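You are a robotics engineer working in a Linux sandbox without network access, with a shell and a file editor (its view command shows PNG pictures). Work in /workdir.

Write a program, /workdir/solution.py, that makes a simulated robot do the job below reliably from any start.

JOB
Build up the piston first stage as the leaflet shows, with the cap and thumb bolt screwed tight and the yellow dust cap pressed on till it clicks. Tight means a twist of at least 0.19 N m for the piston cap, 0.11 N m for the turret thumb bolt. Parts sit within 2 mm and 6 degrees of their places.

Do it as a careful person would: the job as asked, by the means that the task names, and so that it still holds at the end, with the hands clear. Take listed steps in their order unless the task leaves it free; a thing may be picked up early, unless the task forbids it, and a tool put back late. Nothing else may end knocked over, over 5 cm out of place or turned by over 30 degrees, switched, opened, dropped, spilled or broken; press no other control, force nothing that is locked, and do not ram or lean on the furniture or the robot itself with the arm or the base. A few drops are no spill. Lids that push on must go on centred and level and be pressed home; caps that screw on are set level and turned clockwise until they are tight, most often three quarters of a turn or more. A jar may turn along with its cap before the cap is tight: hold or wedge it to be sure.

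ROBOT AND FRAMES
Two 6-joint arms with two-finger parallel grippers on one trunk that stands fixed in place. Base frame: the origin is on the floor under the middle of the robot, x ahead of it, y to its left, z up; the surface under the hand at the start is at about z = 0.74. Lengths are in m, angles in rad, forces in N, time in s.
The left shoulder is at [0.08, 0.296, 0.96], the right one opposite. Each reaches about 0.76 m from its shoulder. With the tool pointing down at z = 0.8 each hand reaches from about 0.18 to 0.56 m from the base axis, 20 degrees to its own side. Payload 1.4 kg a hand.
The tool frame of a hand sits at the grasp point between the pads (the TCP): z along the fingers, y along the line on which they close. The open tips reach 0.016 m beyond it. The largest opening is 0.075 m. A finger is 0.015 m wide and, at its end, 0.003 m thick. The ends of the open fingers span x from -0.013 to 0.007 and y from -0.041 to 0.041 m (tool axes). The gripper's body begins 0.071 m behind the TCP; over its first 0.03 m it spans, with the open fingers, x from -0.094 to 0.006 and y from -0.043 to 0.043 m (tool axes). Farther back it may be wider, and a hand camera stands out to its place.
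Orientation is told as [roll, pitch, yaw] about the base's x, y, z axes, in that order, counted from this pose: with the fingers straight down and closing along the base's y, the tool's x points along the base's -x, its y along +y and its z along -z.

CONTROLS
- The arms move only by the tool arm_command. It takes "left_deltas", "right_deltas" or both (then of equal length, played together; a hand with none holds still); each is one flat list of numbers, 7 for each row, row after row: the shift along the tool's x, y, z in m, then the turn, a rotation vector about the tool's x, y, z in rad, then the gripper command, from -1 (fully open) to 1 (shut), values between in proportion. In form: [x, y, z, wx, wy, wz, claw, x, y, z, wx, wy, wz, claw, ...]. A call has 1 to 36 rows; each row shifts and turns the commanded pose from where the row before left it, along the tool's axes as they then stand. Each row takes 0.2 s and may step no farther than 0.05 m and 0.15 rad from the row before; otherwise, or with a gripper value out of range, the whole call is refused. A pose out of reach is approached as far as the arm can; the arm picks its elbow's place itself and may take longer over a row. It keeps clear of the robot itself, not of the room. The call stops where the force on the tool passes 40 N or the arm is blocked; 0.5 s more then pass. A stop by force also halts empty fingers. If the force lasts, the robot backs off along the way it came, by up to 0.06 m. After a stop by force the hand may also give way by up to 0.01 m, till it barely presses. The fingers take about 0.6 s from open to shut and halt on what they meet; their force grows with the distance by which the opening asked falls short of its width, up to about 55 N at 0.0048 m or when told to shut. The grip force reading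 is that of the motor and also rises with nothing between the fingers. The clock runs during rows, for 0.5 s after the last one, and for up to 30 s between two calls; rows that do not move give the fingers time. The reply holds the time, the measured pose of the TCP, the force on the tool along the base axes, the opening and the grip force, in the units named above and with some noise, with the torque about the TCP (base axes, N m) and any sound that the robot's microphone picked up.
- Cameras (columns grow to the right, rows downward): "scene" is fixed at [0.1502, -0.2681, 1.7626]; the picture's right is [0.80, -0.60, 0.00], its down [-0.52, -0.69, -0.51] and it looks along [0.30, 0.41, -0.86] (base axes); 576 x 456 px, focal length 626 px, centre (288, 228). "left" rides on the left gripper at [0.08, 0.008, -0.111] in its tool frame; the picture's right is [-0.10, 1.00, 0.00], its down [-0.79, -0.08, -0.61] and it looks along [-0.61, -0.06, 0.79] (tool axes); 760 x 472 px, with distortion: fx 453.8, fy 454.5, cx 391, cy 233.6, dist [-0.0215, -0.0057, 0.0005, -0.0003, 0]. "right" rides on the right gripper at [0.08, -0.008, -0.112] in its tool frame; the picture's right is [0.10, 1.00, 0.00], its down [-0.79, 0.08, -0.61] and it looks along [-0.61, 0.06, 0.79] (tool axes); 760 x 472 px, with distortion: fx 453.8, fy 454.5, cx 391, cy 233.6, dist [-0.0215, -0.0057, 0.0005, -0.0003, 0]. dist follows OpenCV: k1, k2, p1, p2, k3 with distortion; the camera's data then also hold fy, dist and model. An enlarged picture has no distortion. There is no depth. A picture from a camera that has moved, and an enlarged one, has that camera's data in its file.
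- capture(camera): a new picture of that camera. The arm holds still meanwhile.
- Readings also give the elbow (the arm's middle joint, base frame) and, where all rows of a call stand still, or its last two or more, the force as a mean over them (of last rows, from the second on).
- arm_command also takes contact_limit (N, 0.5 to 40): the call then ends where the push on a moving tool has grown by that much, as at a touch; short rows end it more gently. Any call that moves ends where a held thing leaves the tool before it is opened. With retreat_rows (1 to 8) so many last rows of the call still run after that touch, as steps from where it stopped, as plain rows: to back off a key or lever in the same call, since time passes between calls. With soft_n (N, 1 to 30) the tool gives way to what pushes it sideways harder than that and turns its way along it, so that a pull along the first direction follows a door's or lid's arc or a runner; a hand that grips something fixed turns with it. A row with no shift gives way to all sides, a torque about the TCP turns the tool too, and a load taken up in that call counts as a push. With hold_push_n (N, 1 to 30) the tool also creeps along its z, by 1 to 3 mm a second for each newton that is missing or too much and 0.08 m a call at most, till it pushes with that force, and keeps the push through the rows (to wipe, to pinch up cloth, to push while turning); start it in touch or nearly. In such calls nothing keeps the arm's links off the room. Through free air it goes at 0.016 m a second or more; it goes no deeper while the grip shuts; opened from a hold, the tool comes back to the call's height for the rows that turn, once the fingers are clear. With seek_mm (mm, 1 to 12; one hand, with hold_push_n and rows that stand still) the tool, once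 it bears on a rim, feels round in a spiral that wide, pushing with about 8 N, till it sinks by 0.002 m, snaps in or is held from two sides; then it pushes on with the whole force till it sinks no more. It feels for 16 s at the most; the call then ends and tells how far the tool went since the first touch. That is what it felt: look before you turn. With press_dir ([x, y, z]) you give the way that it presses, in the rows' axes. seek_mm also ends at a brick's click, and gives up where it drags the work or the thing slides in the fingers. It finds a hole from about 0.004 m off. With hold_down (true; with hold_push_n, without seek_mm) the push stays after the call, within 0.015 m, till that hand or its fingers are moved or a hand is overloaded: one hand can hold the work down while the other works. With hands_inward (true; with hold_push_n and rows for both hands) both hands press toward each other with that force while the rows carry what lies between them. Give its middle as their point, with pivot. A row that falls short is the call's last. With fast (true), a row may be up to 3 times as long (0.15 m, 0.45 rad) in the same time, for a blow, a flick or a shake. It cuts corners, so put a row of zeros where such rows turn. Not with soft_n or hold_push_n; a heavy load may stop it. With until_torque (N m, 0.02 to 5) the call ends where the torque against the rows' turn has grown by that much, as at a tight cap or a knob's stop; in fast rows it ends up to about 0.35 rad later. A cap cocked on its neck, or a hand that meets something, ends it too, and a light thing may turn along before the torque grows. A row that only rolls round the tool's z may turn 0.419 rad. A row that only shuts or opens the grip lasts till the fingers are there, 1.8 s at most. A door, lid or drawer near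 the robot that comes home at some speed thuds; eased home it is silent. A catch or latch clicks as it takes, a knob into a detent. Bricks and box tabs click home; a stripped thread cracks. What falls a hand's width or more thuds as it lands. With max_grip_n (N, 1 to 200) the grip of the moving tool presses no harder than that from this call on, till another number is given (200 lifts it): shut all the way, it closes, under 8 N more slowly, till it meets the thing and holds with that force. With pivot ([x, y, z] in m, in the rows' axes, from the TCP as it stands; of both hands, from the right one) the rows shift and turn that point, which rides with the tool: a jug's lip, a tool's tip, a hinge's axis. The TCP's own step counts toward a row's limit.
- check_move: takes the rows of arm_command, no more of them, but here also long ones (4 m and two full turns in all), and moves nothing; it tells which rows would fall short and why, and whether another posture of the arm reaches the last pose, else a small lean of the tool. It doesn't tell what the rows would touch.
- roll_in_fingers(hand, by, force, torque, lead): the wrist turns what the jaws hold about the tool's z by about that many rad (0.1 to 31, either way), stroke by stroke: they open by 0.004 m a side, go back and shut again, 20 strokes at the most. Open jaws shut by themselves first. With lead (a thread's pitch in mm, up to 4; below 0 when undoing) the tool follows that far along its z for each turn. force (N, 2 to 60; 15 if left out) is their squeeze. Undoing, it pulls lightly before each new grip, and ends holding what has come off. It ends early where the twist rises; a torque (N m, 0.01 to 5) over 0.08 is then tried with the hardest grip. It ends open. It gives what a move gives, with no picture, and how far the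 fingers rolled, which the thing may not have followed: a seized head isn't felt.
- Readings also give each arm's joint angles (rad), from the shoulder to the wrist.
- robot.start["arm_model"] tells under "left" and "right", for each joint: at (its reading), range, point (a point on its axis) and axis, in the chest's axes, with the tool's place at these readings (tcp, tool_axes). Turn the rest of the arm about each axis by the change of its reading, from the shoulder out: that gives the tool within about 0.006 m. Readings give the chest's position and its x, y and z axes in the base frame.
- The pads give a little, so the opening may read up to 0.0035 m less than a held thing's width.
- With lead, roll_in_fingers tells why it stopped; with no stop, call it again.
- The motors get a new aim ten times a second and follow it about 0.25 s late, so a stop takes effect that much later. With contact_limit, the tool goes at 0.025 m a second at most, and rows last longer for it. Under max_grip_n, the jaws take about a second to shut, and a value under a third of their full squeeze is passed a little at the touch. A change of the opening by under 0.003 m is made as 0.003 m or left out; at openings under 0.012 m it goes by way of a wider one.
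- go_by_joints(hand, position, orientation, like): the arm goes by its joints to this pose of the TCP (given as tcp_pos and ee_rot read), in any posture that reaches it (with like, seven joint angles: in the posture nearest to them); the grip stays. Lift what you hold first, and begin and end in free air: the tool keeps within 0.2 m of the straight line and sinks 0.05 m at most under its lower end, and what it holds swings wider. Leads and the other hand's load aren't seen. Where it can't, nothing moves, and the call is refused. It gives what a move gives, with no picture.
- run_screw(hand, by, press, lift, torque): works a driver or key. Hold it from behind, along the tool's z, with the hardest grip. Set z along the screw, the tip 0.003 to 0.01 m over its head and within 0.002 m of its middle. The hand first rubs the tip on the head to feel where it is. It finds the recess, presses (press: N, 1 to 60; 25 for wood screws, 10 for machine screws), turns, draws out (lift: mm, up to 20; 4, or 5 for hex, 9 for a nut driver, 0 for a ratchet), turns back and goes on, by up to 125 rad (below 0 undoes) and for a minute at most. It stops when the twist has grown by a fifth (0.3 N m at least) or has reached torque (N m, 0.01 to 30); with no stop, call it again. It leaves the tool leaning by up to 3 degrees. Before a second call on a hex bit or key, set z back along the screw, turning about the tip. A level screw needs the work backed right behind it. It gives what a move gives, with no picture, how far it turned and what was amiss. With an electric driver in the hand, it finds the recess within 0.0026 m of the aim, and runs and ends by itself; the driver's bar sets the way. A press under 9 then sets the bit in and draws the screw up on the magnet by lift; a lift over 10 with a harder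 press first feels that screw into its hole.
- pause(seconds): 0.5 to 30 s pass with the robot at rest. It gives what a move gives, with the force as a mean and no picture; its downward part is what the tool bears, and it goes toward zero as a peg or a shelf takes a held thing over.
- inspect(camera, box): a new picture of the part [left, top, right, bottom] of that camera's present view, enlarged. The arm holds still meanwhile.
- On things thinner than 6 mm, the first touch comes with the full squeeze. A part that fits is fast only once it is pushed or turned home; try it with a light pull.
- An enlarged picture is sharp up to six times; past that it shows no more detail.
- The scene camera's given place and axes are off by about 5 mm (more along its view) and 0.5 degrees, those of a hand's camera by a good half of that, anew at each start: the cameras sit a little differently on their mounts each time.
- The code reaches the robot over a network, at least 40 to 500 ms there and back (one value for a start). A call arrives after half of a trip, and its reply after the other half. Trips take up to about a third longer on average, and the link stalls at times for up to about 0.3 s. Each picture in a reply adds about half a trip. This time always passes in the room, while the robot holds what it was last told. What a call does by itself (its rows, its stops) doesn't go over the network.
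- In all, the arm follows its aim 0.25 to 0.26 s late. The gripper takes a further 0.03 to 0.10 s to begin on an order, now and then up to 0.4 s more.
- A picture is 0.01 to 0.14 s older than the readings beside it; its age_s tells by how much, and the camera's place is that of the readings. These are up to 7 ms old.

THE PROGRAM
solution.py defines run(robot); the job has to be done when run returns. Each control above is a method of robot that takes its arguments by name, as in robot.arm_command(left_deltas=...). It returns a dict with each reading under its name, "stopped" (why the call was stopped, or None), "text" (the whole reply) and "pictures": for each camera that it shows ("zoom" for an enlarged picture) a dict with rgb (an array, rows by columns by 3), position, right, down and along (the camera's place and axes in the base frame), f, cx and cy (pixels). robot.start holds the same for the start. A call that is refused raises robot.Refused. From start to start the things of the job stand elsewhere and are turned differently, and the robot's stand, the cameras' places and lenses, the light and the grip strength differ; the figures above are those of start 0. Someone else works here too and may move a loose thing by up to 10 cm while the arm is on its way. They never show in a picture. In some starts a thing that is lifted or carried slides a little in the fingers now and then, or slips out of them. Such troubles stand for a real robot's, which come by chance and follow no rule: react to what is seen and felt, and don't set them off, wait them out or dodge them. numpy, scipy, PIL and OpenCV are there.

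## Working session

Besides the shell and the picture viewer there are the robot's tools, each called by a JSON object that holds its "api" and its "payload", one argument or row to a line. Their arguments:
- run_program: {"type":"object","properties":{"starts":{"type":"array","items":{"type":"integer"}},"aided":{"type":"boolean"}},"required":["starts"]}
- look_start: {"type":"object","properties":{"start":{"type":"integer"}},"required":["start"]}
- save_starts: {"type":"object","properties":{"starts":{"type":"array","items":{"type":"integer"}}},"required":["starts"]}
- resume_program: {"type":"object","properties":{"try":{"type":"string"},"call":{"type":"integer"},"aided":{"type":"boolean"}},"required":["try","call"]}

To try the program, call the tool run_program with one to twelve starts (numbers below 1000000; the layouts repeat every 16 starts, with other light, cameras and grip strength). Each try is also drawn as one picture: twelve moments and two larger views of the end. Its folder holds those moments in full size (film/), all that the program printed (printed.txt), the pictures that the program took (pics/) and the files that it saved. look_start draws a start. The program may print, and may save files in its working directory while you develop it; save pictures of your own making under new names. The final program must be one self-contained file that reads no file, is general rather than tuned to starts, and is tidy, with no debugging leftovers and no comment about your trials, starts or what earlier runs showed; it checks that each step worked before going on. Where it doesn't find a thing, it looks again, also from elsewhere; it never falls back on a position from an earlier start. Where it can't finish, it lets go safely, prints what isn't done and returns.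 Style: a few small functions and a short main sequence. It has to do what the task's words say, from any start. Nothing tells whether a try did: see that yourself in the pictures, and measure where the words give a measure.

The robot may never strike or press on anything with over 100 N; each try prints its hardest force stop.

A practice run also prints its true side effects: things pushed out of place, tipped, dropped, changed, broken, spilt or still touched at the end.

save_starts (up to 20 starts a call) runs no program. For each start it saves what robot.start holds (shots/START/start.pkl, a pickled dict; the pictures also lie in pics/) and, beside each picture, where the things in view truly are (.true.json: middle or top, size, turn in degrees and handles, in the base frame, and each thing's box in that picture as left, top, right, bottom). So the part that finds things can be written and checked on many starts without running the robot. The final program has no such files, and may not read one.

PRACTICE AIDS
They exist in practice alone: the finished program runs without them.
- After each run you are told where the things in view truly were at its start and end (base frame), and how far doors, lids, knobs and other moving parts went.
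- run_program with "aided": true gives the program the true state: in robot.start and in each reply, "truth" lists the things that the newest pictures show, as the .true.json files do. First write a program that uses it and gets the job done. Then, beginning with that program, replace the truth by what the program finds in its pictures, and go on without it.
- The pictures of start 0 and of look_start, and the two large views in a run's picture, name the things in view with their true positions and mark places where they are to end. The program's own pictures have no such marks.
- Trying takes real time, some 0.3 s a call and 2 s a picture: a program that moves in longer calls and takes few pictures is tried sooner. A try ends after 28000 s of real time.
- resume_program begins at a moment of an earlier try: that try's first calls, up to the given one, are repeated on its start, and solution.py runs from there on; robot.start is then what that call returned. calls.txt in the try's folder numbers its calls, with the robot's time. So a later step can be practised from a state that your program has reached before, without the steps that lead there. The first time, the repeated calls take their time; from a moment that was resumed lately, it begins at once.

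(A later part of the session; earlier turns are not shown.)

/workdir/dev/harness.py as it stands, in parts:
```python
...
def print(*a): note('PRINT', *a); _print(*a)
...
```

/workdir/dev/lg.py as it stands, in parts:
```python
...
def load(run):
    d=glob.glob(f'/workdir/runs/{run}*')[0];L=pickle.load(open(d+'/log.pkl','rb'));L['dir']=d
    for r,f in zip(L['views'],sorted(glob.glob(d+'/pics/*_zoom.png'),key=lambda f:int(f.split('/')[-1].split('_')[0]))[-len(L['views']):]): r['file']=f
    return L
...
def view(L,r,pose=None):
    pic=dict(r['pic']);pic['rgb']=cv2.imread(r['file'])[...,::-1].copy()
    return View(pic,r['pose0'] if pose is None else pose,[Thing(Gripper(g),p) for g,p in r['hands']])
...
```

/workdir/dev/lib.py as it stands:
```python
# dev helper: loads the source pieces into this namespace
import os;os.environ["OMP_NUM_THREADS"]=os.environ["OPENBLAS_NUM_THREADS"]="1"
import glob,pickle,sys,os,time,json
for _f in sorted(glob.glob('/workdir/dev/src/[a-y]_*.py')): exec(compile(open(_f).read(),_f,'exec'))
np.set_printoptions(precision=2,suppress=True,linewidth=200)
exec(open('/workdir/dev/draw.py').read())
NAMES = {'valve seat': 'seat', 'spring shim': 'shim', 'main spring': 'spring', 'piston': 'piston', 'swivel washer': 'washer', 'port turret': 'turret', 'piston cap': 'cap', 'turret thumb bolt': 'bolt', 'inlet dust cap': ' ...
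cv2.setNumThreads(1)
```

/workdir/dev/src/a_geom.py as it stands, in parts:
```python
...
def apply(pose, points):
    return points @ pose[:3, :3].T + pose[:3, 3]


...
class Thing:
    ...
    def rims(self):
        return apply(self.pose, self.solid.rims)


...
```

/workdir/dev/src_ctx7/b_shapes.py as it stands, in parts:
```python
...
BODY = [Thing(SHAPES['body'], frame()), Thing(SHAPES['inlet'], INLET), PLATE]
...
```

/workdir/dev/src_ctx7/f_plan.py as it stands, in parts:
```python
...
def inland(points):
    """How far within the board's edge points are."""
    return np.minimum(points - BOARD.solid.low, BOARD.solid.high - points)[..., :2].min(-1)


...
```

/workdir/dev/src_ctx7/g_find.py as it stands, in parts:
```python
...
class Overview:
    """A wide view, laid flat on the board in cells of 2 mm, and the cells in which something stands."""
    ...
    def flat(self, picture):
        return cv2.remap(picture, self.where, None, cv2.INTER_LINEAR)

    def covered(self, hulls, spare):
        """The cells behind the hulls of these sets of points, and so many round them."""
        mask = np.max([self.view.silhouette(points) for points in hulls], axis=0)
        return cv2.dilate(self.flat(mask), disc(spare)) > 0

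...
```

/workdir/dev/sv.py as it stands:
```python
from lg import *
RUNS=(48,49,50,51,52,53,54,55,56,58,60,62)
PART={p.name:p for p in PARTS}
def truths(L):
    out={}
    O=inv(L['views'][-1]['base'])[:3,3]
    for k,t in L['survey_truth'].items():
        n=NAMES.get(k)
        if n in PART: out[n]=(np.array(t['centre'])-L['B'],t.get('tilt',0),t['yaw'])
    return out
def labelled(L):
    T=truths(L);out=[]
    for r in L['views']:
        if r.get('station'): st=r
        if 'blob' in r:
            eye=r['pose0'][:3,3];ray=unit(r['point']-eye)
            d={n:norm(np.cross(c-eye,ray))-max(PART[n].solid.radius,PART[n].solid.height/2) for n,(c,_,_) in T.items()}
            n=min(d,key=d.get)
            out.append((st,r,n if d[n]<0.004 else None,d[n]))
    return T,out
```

View /workdir/m.png

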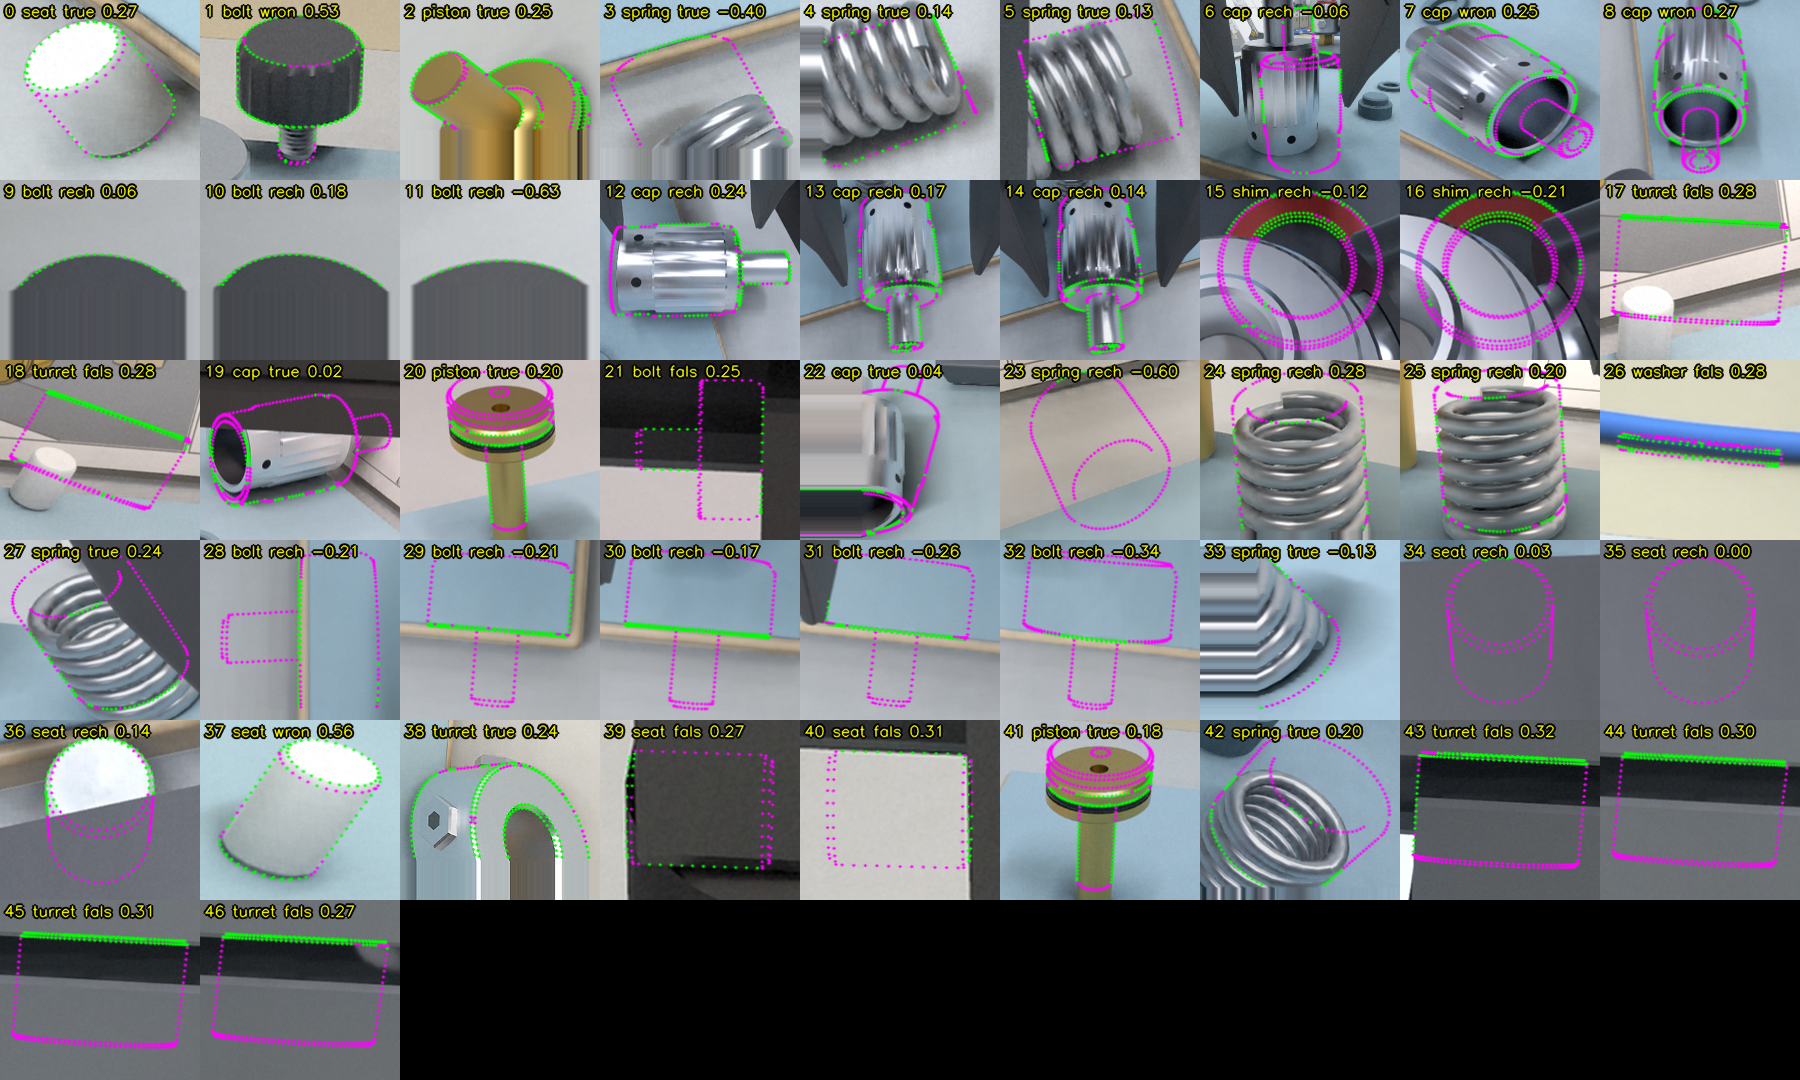

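```bash
cd /workdir/dev; grep -A14 "plan bolt left lean -30" ../runs/020_start52/log.txt | cut -c1-160; cat > t34.py <<'E'
from sv import *
L=load('020_start52')
for r in L['views']:
    if r['n'] in (547,550,553,555,556,557):
        tool=r['hands'][0][1];c=apply(inv(r['pose0']),r['point']);t=apply(inv(tool),r['point'])
        print(r['n'],'in tool',t*1000,'cam',c*1000,np.degrees(np.arctan2(c[1],c[2])),'tool z',tool[:3,2],'tcp',tool[:3,3]*1000,r['point']*1000,r['q'],r['aim'])
E
python3 t34.py
```

```text
[543 889s] plan bolt left lean -30 w 25 cost 0.27 None
[547 898s]   recognise bolt 0.80 [106. 188.   6.] [ 0.93 -0.36  0.  ] err [ 2.3  0.5 -5.8]
[547 898s] PRINT trying again: the bolt lies at another angle
[547 898s] plan bolt left lean -128 w 25 cost 2.73 (array([-123.84,  -41.16,   12.55]), array([ 0.71, -0.71,  0.  ]))
[550 902s]   recognise bolt 0.91 [100. 191.  12.] [-0.  0.  1.] err [-4.   4.4  0.4]
[550 902s] PRINT trying again: the bolt lies at another angle
[550 902s] plan bolt left lean -45 w 25 cost 0.45 None
[553 906s]   recognise bolt 0.95 [102. 191.  13.] [ 0. -0.  1.] err [-2.   3.8  0.9]
[558 916s]   settle 5 [2.12 1.84 5.68]
[559 916s]   recognise bolt 0.46 [100. 188.  11.] [-0. -0.  1.] err [-4.2  0.9 -1.1]
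[565 927s]   settle 6 [ 2.3  -0.58  2.51]
[566 929s]   creep [ -0.    -0.   -16.51] went [ -3.03   0.54 -17.69]
[568 932s] pick gap 25.00 of 25.10
[572 940s] watch xyz [ -2.85  -6.92 164.82] tilt [ 0.22 -0.05] load [14.38 -0.02 25.05] -41 sc [0.55 0.55] err [0.2 0.1 0.3]
[577 950s]   settle 5 [-0.22 -1.   -0.78]
547 in tool [ 57.19 -12.45  70.72] cam [-19.36 -93.17 157.42] -30.620957057851907 tool z [ 0.55 -0.12 -0.83] tcp [114.39 197.09 102.65] [104. 187.  12.] [-0.28  0.61  1.6   0.32  0.02  0.01] [-0.3   0.67  1.58  0.28  0.03  0.03]
550 in tool [ 62.62 -10.51  55.85] cam [-17.92 -88.46 142.24] -31.878069913373285 tool z [ 0.57 -0.33 -0.75] tcp [123.92 203.24  87.41] [106.3  187.51   6.22] [-0.19  0.61  1.73  0.09 -0.23 -0.09] [-0.21  0.67  1.74  0.03 -0.22 -0.07]
553 in tool [64.61 -4.56 55.89] cam [-12.19 -90.5  140.72] -32.74693150853344 tool z [ 0.53 -0.52 -0.67] tcp [102.55 191.46  97.95] [ 99.97 191.41  12.44] [-0.18  0.52  1.89 -0.03 -0.43 -0.49] [-0.21  0.54  1.89 -0.09 -0.42 -0.47]
```

```bash
cd /workdir/dev; cat > t35.py <<'E'
from sv import *
for s in RUNS:
    L=load(f'020_start{s}');o=[]
    for r in [r for r in L['views'] if r.get('station')][::3]:
        v=view(L,r);ov=Overview(v);hsv=cv2.cvtColor(ov.flat(v.rgb),cv2.COLOR_RGB2HSV);m=ov.shown&(inland(Overview.PLACES)>0.01)&~ov.covered([t.rims() for t in BODY],3)
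        o.append((np.median(hsv[m],0),np.percentile(hsv[m][:,1],90)))
    print(s,o)
for s in range(16):
    S=pickle.load(open(f'/workdir/shots/{s}/start.pkl','rb'));o=[]
    for k in ('left','right'):
        hsv=cv2.cvtColor(S['pictures'][k]['rgb'],cv2.COLOR_RGB2HSV).reshape(-1,3);m=(abs(hsv[:,0].astype(int)-100)<8)&(hsv[:,1]>35)&(hsv[:,2]>110)
        if m.sum()>5000: o.append(np.percentile(hsv[m][:,1],[50,90]))
    print(s,o)
E
python3 t35.py | sed 's/np.float64//g; s/array//g'; cat mock.py fake.py
```

```text
48 [(([ 99.,  64., 167.]), (74.0)), (([100.,  64., 192.]), (71.0))]
49 [(([ 98.,  49., 150.]), (58.0)), (([102.,  55., 166.]), (63.0))]
50 [(([ 99.,  58., 192.]), (65.0)), (([ 99.,  64., 194.]), (70.0))]
51 [(([101.,  70., 192.]), (76.0)), (([101.,  68., 210.]), (74.0))]
52 [(([101.,  68., 183.]), (75.0)), (([103.,  70., 208.]), (75.0))]
53 [(([103.,  77., 192.]), (85.0)), (([103.,  74., 163.]), (80.0))]
54 [(([ 99.,  44., 179.]), (56.0)), (([103.,  42., 179.]), (47.0))]
55 [(([ 97.,  42., 173.]), (50.0)), (([ 99.,  39., 175.]), (45.0))]
56 [(([101.,  77., 238.]), (83.0)), (([101.,  70., 185.]), (74.0))]
58 [(([102.,  73., 186.]), (80.0)), (([102.,  72., 215.]), (79.0))]
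60 [(([ 97.,  57., 168.]), (66.0)), (([ 97.,  48., 192.]), (55.0))]
62 [(([102.,  76., 148.]), (85.0)), (([102.,  77., 205.]), (83.0))]
0 [([54., 58.]), ([67., 70.])]
1 [([89., 98.]), ([78., 82.])]
2 [([44., 49.]), ([38., 41.])]
3 [([61., 64.]), ([69., 72.])]
4 [([58., 66.]), ([64., 70.])]
5 [([76., 81.]), ([61., 66.])]
6 [([69., 74.]), ([64., 68.])]
7 [([77., 84.]), ([68., 74.])]
8 [([66., 94.]), ([68., 72.])]
9 [([61., 65.]), ([73., 76.])]
10 [([54., 62.]), ([53., 62.])]
11 [([46., 51.]), ([68., 72.])]
12 [([76., 83.]), ([61., 68.])]
13 [([54., 59.]), ([47., 53.])]
14 [([75., 79.]), ([67., 97.])]
15 [([40., 44.]), ([41., 44.])]
# kinematic mock: checks code paths and plans for all layouts, without pictures
import sys;sys.path.insert(0,'/workdir/dev')
from lib import *
import lib
exec(open('/workdir/dev/fake.py').read())
def truths(s):
    T=truth_of(s)
    for d in sorted(glob.glob('/workdir/runs/0[12]*_start*')):
        if int(d.split('start')[-1])%16==s and os.path.exists(d+'/log.pkl'):
            L=pickle.load(open(d+'/log.pkl','rb'))
            for k,v in {**L.get('survey_truth',{}),**L.get('truth0',{})}.items(): T.setdefault(k,v)
            for c in L['calls'][:40]:
                for v in c['reply'].get('truth',[]) or []: T.setdefault(v['name'],v)
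    return T
class Mock:
    class Refused(Exception): pass
    def __init__(s,cell): s.cell=cell;s.t=0;s.cmd={a.name:a.foot@forward(a.q) for a in cell.arms};s.gap={a.name:OPEN for a in cell.arms};s.width=0;s.turned=0
    def reply(s,stopped=None):
        r=dict(stopped=stopped,text='snap')
        for a in s.cell.arms:
            p=a.foot@forward(backward(inv(a.foot)@s.cmd[a.name]));r[a.name+'_tcp_pos']=p[:3,3];r[a.name+'_ee_rot']=Rotation.from_matrix(p[:3,:3]@DOWN).as_euler('xyz');r[a.name+'_grip_width']=s.gap[a.name]
        return r
    def arm_command(s,until_torque=None,max_grip_n=None,**k):
        (n,d),=k.items();n=n[:-7];d=np.reshape(d,(-1,7));s.t+=.2*len(d)+.8
        assert norm(d[:,:3],axis=1).max()<=.05 and norm(d[:,3:6],axis=1).max()<=.15
        for r in d: s.cmd[n]=s.cmd[n]@frame(rot(r[3:6]),r[:3])
        g=(1-d[-1,6])/2*OPEN;s.gap[n]=g if g>0 else s.width
        if until_torque: s.turned+=norm(d[:,3:6],axis=1).sum()
        return s.reply('torque' if until_torque and s.turned>30 else None)
    def go_by_joints(s,hand,position,orientation):
        s.cmd[hand]=frame(Rotation.from_euler('xyz',orientation).as_matrix()@DOWN,position);return s.reply()
lib.FRICTION*=0
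lib.recheck=lambda *a:None;lib.sight=lambda *a:None
lib.watch=lambda cell,arm,part,first=False:arm.pose()@arm.load.pose
lib.seen_at_place=lambda cell,arm,part:((part.home if cell.arms[0].robot.turned>30 or part not in (CAP,BOLT) else part.rest-.003),.9)
def nosurvey(cell,parts): raise RuntimeError('survey '+parts[0].name)
lib.survey=nosurvey
_plan=lib.plan
def plan2(cell,part,*a):
    tr=_plan(cell,part,*a);R=cell.arms[0].robot;R.width=part.widths[tr.grasp];R.turned=0;g=part.grasps[tr.grasp]
    OUT.append('%s:%s%.0f/%.1f%s'%(part.name[:3],tr.arm.name[0],np.arctan2(-g[0,2],-g[2,2])/DEG,tr.cost,'' if tr.target is None else '>'));return tr
lib.plan=plan2;lib.print=lambda *a:OUT.append(str(a)[16:46])
def go(s):
    global OUT;OUT=[];EXTRA[s]={};EXTRA[s]=truths(s)
    cell,B=fake_cell(s);R=Mock(cell)
    for a in cell.arms: a.robot=R
    try:
        lib.secure(cell,CAP)
        for p in PARTS:
            try: lib.mount(cell,p)
            except RuntimeError as e: OUT.append(str(e));cell.stack.append(Thing(p.solid,p.at(p.home)))
        for a in cell.arms: park(cell,a)
    except Exception as e:
        import traceback;OUT.append(traceback.format_exc()[-70:])
    return '%d %.0fs '%(s,R.t)+' '.join(OUT)
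if __name__=='__main__':
    from multiprocessing import Pool
    for l in Pool(2).imap(go,[int(a) for a in sys.argv[1:]] or range(16)): print(l)
def truth_of(s):
    T={}
    for c in ('left','right','scene'):
        d=json.load(open(f'/workdir/shots/{s}/pics/000_{c}.true.json'))
        T.update({t['name']:t for t in (d if isinstance(d,list) else d['things'])})
    T.update({k:v for k,v in EXTRA.get(s,{}).items() if k not in T})
    return T
EXTRA={}
def truth_pose(part,t,B):
    yaw,tilt=t['yaw']*DEG,t.get('tilt',0)*DEG
    return frame(rot(yaw*Z)@rot(tilt*Y),np.array(t['centre'])-B)@shift(-part.middle)
class FakeRobot:
    def __init__(s,n): s.start=pickle.load(open(f'/workdir/shots/{n}/start.pkl','rb'))
BODIES=[(.53,.07)]
def fake_cell(s):
    cell=Cell(FakeRobot(s));T=truth_of(s)
    B=np.array(T['first stage job board']['centre'])+[.025,0,0] if 'first stage job board' in T else np.array(T['first stage body']['centre']);B[2]=.751
    cell.set_origin(B)
    for a in cell.arms: a.q=a.aim=parking(a)
    P={p.name:p for p in PARTS}
    for n,t in T.items():
        if NAMES.get(n) in P: cell.loose[P[NAMES[n]]]=Thing(P[NAMES[n]].solid,truth_pose(P[NAMES[n]],t,B))
    return cell,B
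```

```bash
cd /workdir; wc -l dev/src/*; cat dev/build.sh
```

```text
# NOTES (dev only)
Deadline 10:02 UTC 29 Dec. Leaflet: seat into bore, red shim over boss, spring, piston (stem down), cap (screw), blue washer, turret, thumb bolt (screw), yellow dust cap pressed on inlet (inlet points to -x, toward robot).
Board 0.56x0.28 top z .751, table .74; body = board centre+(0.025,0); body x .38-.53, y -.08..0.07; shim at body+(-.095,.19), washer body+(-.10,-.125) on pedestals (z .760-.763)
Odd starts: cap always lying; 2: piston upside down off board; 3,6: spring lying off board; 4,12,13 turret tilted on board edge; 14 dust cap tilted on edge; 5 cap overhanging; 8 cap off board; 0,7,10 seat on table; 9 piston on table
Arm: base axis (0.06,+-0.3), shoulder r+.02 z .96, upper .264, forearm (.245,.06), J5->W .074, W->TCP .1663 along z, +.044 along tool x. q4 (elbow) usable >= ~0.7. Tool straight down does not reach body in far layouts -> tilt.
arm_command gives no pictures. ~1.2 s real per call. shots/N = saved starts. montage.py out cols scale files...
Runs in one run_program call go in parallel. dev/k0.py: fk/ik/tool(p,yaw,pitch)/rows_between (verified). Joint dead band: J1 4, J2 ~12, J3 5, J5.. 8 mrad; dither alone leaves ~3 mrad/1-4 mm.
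Start 10: left hand stayed 115 mm above command while next to the right hand (cause not shown; maybe self-collision avoidance + command reset).
  217 dev/src/a_geom.py
   37 dev/src/b_shapes.py
  189 dev/src/c_vision.py
  198 dev/src/d_arm.py
  144 dev/src/e_cell.py
  143 dev/src/f_plan.py
  118 dev/src/g_find.py
  196 dev/src/h_work.py
  102 dev/src/i_fasten.py
   69 dev/src/j_main.py
 1413 total
#!/bin/bash
# build.sh [experiment.py]: sources + harness (+ experiment); build.sh final: sources only
cd /workdir
if [ "$1" = final ]; then cat dev/src/[a-y]_*.py > solution.py; else cat dev/src/[a-y]_*.py dev/harness.py $1 > solution.py; fi
python3 -m py_compile solution.py && wc -l solution.py; rm -rf __pycache__
```

```bash
cd /workdir/dev/src; cat a_geom.py b_shapes.py
```

```text
"""Builds up the piston first stage: seat, shim, spring, piston, cap, washer, turret, thumb bolt, dust cap.

Poses are 4 x 4 matrices in the site frame: its origin lies on the job board under the body's axis, the inlet
points along -x. Things are found by fitting the outlines of their known shapes to the edges in a picture.
"""
from contextlib import suppress
from dataclasses import dataclass
from itertools import product

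import cv2
import numpy as np
from numpy.linalg import inv, norm
from scipy.ndimage import binary_fill_holes
from scipy.optimize import least_squares
from scipy.spatial.transform import Rotation

MM, DEG = 0.001, np.pi / 180
X, Y, Z = np.eye(3)


class Trouble(Exception):
    """A step did not work."""


class NoWay(Trouble):
    """A move is not possible; nothing has moved."""


class Stopped(Trouble):
    """A move ended early."""


# ---------------------------------------------------------------- geometry

def rot(vector):
    return cv2.Rodrigues(np.array(vector, float))[0]


def frame(axes=np.eye(3), origin=(0, 0, 0)):
    pose = np.eye(4)
    pose[:3, :3], pose[:3, 3] = axes, origin
    return pose


def shift(vector):
    return frame(origin=vector)


def turn(vector, about=(0, 0, 0)):
    return frame(rot(vector), about - rot(vector) @ about)


def rotvec(pose):
    return Rotation.from_matrix(pose[:3, :3]).as_rotvec()


def apply(pose, points):
    return points @ pose[:3, :3].T + pose[:3, 3]


def apply_each(poses, points):
    return np.einsum('nij,kj->nki', poses[:, :3, :3], points) + poses[:, None, :3, 3]


def unit(vectors):
    return vectors / (norm(vectors, axis=-1, keepdims=True) + 1e-12)


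def swing(start, end):
    """The shortest turn that takes one direction into another."""
    axis = np.cross(start, end)
    return unit(axis) * np.arctan2(norm(axis), start @ end)


def polyline(corners, step, weight):
    """Outline points along a chain of corners: place, direction and weight of each."""
    rows = []
    for a, b in zip(corners, corners[1:]):
        count = max(1, int(norm(b - a) / step))
        share = (np.arange(count)[:, None] + 0.5) / count
        rows.append(np.c_[a + share * (b - a), np.tile([*unit(b - a), weight], (count, 1))])
    return np.vstack(rows)


# ---------------------------------------------------------------- solids

class Section:
    """The signed distance to a polygon that is given in mm."""

    def __init__(self, corners, cell):
        corners = np.array(corners, float)
        self.cell, self.low, self.high = cell * MM, (corners.min(0) - 6) * MM, (corners.max(0) + 6) * MM
        filled = np.zeros(((self.high - self.low) / self.cell + 2).astype(int)[::-1], np.uint8)
        cv2.fillPoly(filled, [np.round((corners * MM - self.low) / self.cell).astype(np.int32)], 1)
        outer, inner = (cv2.distanceTransform(mask, cv2.DIST_L2, 5) for mask in (1 - filled, filled))
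        self.grid = (outer - inner + filled) * self.cell

    def distance(self, u, v):
        near_u, near_v = np.clip(u, self.low[0], self.high[0]), np.clip(v, self.low[1], self.high[1])
        column, row = ((w - low) / self.cell + 0.5 for w, low in zip((near_u, near_v), self.low))
        return self.grid[row.astype(int), column.astype(int)] + np.hypot(u - near_u, v - near_v)


class Turned:
    """A solid of revolution. Its section runs anticlockwise as (radius, height, how plainly that rim shows).

    A weight below zero marks a rim that only stands for the grain of the surface, like the coils of a spring.
    """

    def __init__(self, *corners):
        table = np.array([(*corner, 1)[:3] for corner in corners], float)
        self.corners, self.weights = table[:, :2] * MM, table[:, 2]
        (self.radius, self.height), self.size = self.corners.max(0), norm(self.corners, axis=1).max()
        self.rims = np.vstack([np.insert(self.corners, 1, 0, axis=1) @ rot(k * np.pi / 6 * Z) for k in range(12)])
        self.section = Section(np.c_[np.where(table[:, 0] > 0, table[:, 0], -3), table[:, 1]], 0.1)

    def distance(self, points):
        return self.section.distance(np.hypot(points[..., 0], points[..., 1]), points[..., 2])

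    def outline(self, eye, step):
        rows, sides = [], np.roll(self.corners, -1, 0) - self.corners
        for k, ((r, z), (dr, dz)) in enumerate(zip(self.corners, sides)):
            if r == 0:
                continue
            angle = np.linspace(0, 2 * np.pi, max(10, int(2 * np.pi * r / step)), endpoint=False)
            c, s, zero = np.cos(angle), np.sin(angle), 0 * angle
            before, after = (b * (eye[0] * c + eye[1] * s - r) > a * (eye[2] - z) for a, b in sides[[k - 1, k]])
            convex = sides[k - 1, 0] * dz > sides[k - 1, 1] * dr
            weight = np.where(before & after, self.weights[k], (before != after) & convex)
            rows.append(np.c_[r * c, r * s, z + zero, -s, c, zero, weight])
            grazing = (r + dr / dz * (eye[2] - z)) / np.hypot(*eye[:2]) if dz > 1.4 * MM else 1
            if abs(grazing) < 1:
                for a in np.arctan2(eye[1], eye[0]) + np.arccos(grazing) * np.array([1, -1]):
                    rows.append(polyline(np.array([[r, 0, z], [r + dr, 0, z + dz]]) @ rot(a * Z).T, step, 1))
        return np.vstack(rows)


class Block:
    """A box between two corners that are given in mm; its outline is the rim of its top."""

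    def __init__(self, low, high, weight=0):
        self.low, self.high, self.weight = np.array(low) * MM, np.array(high) * MM, weight
        self.size, self.height = norm(np.maximum(-self.low, self.high)), self.high[2]
        self.rims = np.array(list(product(*zip(self.low, self.high))))

    def distance(self, points):
        beyond = np.maximum(self.low - points, points - self.high)
        return norm(np.maximum(beyond, 0), axis=-1) + np.minimum(beyond.max(-1), 0)

    def outline(self, eye, step):
        (x0, y0, _), (x1, y1, z) = self.low, self.high
        corners = np.array([[x0, y0, z], [x1, y0, z], [x1, y1, z], [x0, y1, z], [x0, y0, z]])
        return polyline(corners, 2 * step, self.weight)


class Gripper:
    """A hand in its tool frame: two flat fingers, and balls for the palm, the wrist and the camera."""

    SIDE = np.array([(7, 16), (-4, 16), (-25, -15), (-38, -30), (-54, -39), (-94, -44), (-94, -58), (14, -58),
                     (8, -12)])
    SECTION = Section(SIDE, 0.5)
    EDGE = np.array([(-26.7, 0, -13.7), (-5.7, 0, 14.3), (5.8, 0, 14.6), (7, 2.3, 14), (8, 6.6, -14.2),
                     (10.5, 14.2, -39.4)]) * MM
    BALLS = np.array([(-68, 22, -85, 28), (-68, -22, -85, 28), (-16, 22, -85, 28), (-16, -22, -85, 28),
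                      (-44, 0, -130, 40), (-44, 0, -180, 42), (-44, 0, -235, 45), (40, 0, -135, 18),
                      (91, 0, -125, 17)]) * MM
    SPINE = np.linspace([0, 0, 0], [-0.055, 0, -0.24], 7)
    size = 0.3

    def __init__(self, gap):
        self.gap = gap

    @staticmethod
    def thickness(z):
        return np.interp(z, [-58 * MM, -12 * MM, 16 * MM], [22 * MM, 7.5 * MM, 3 * MM])

    def distance(self, points):
        x, y, z = np.moveaxis(points, -1, 0)
        across = np.abs(y) - self.gap / 2
        fingers = np.maximum(self.SECTION.distance(x, z), np.maximum(-across, across - self.thickness(z)))
        return np.min([fingers] + [norm(points - ball[:3], axis=-1) - ball[3] for ball in self.BALLS], axis=0)

    def outline(self, eye, step):
        return np.vstack([polyline((self.EDGE + self.gap / 2 * Y) * [1, side, 1], step, 1) for side in (1, -1)])

    def probes(self, load=None):
        """Balls (x, y, z, radius) that stand for the hand and its load where their room is checked."""
        rim = np.insert(self.SIDE[[5, 4, 3, 2, 1, 0, 8, 7]], 1, 0, axis=1) * MM
        x, _, z = np.vstack([rim, polyline(rim, 9 * MM, 0)[:, :3]]).T
        balls = [np.c_[x, side * (self.gap / 2 + depth), z, 0 * x]
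                 for side in (1, -1) for depth in (0 * z, self.thickness(z))]
        if load:
            balls.append(np.insert(load.rims()[::2], 3, 0, axis=1))
        balls = np.vstack(balls + [self.BALLS])
        balls[:, 3] += 0.03 * np.hypot(balls[:, 0], balls[:, 2] - 0.016)
        return balls


@dataclass(eq=False)
class Thing:
    """A solid at a pose."""
    solid: object
    pose: np.ndarray

    def distance(self, points):
        return self.solid.distance(apply(inv(self.pose), points))

    def rims(self):
        return apply(self.pose, self.solid.rims)


def ring(outer, inner, height, bevel, inner_bevel):
    return Turned((inner + inner_bevel, 0), (outer - bevel, 0, 0), (outer, bevel), (outer, height - bevel),
                  (outer - bevel, height), (inner + inner_bevel, height), (inner, height - inner_bevel),
                  (inner, inner_bevel))


# ---------------------------------------------------------------- the things of the job

SHAPES = {
    'seat': Turned((0, 0), (5.3, 0), (5.9, .6, .3), (5.9, 15.3, .2), (5.35, 16), (0, 16)),
    'shim': ring(14.55, 9.4, 3, .6, .5),
    'spring': Turned((10.8, .8, 0), (11.7, 0, 0), (13.1, .85, 0), (13.45, 1.6, 0),
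                     *[(13.45, z, -1) for z in (4, 9, 14, 19, 24)], (13.45, 26.4, 0), (13.15, 27.2, 0),
                     (12, 28, 0), (10.8, 27.2, 0), (10.3, 26.4, 0), (10.3, 1.6, 0)),
    'piston': Turned((0, 0), (5.4, 0), (5.8, .4), (5.85, 30, .3), (8.5, 33), (8.5, 35.2), (16.1, 35.2, .5), (16.45, 35.5),
                     (16.45, 38.55), (16.45, 41.3), (16.45, 44), (15.55, 45), (2.85, 45), (2.85, 40, 0), (0, 40)),
    'cap': Turned((17.5, 0), (20, 0), (20.4, .2), (20.55, 16, 0), (21.5, 17.4, 0), (21.55, 49, 0), (20.4, 50.8, 0),
                  (20.4, 54.85), (18.3, 56.9, .5), (7.7, 57, .2), (7.75, 81.5), (7.05, 82), (4.5, 82), (4.5, 70, 0),
                  (0, 70), (0, 51), (17, 51, 0), (17, .5, 0)),
    'washer': ring(16.85, 8.5, 3, .55, .45),
    'turret': ring(18.9, 8.4, 22, .65, .85),
    'bolt': Turned((0, 0), (2.9, 0, .3), (3.65, .85, .3), (3.7, 12.6, .3), (12.15, 12.6, .3), (12.5, 12.9, .3),
                   (12.55, 23.45, 0), (11.35, 25), (0, 25)),
    'dust': Turned((11.8, 0), (14.2, 0), (14.2, 15.5, .5), (14.2, 16.8), (14.2, 18.7), (12.9, 20), (0, 20), (0, 16),
                   (11.8, 16, 0)),
    'body': Turned((0, 19), (11, 19, 0), (11, 34.6, 0), (14, 34.6, 0), (20.45, 39.2), (20.45, 67.2), (20.05, 68.1),
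                   (16.55, 69.3, .7), (16.6, 77.25), (16.05, 78), (8.95, 77.8, .3), (9, 84.95, .6), (8.2, 86, .7),
                   (7, 86), (6.45, 85), (6.45, 50, 0), (0, 50)),
    'inlet': Turned((0, 18), (8.6, 18, 0), (9.15, 25, 0), (15.65, 25, 0), (16.45, 27.5, 0), (16.65, 34.9, 0),
                    (15.55, 38.5, .7), (10.5, 39.35), (10.4, 50.35, 0), (9.25, 52.7, .5), (6.85, 52.7), (4.8, 52.25),
                    (0, 52.25)),
}
INLET = frame(rot(-90 * DEG * Y), 50.7 * MM * Z)
PLATE = Thing(Block((-49.6, -64.7, 0), (49.6, 64.7, 19.1), 0.5), frame())
BOARD = Thing(Block((-165, -280, -11), (115, 280, 0), 0.3), frame())
TABLE = Thing(Block((-900, -900, -200), (900, 900, -11)), frame())
LEAFLET = Thing(Block((0, -320, -50), (200, 320, 310)), frame(rot(24 * DEG * Y), (0.136, 0, -0.011)))
BODY = [Thing(SHAPES['body'], frame()), Thing(SHAPES['inlet'], INLET), PLATE]
FIXTURES = [Thing(Turned((0, 0), (r, 0), (r, z), (0, z)), shift([x * MM, y * MM, 0]))
            for x, y, r, z in ((5, 135, 11, 20), (0, -135, 9, 12), (-100, 125, 11, 3), (-95, 190, 12, 9),
                               (-100, -125, 12, 9))]
```

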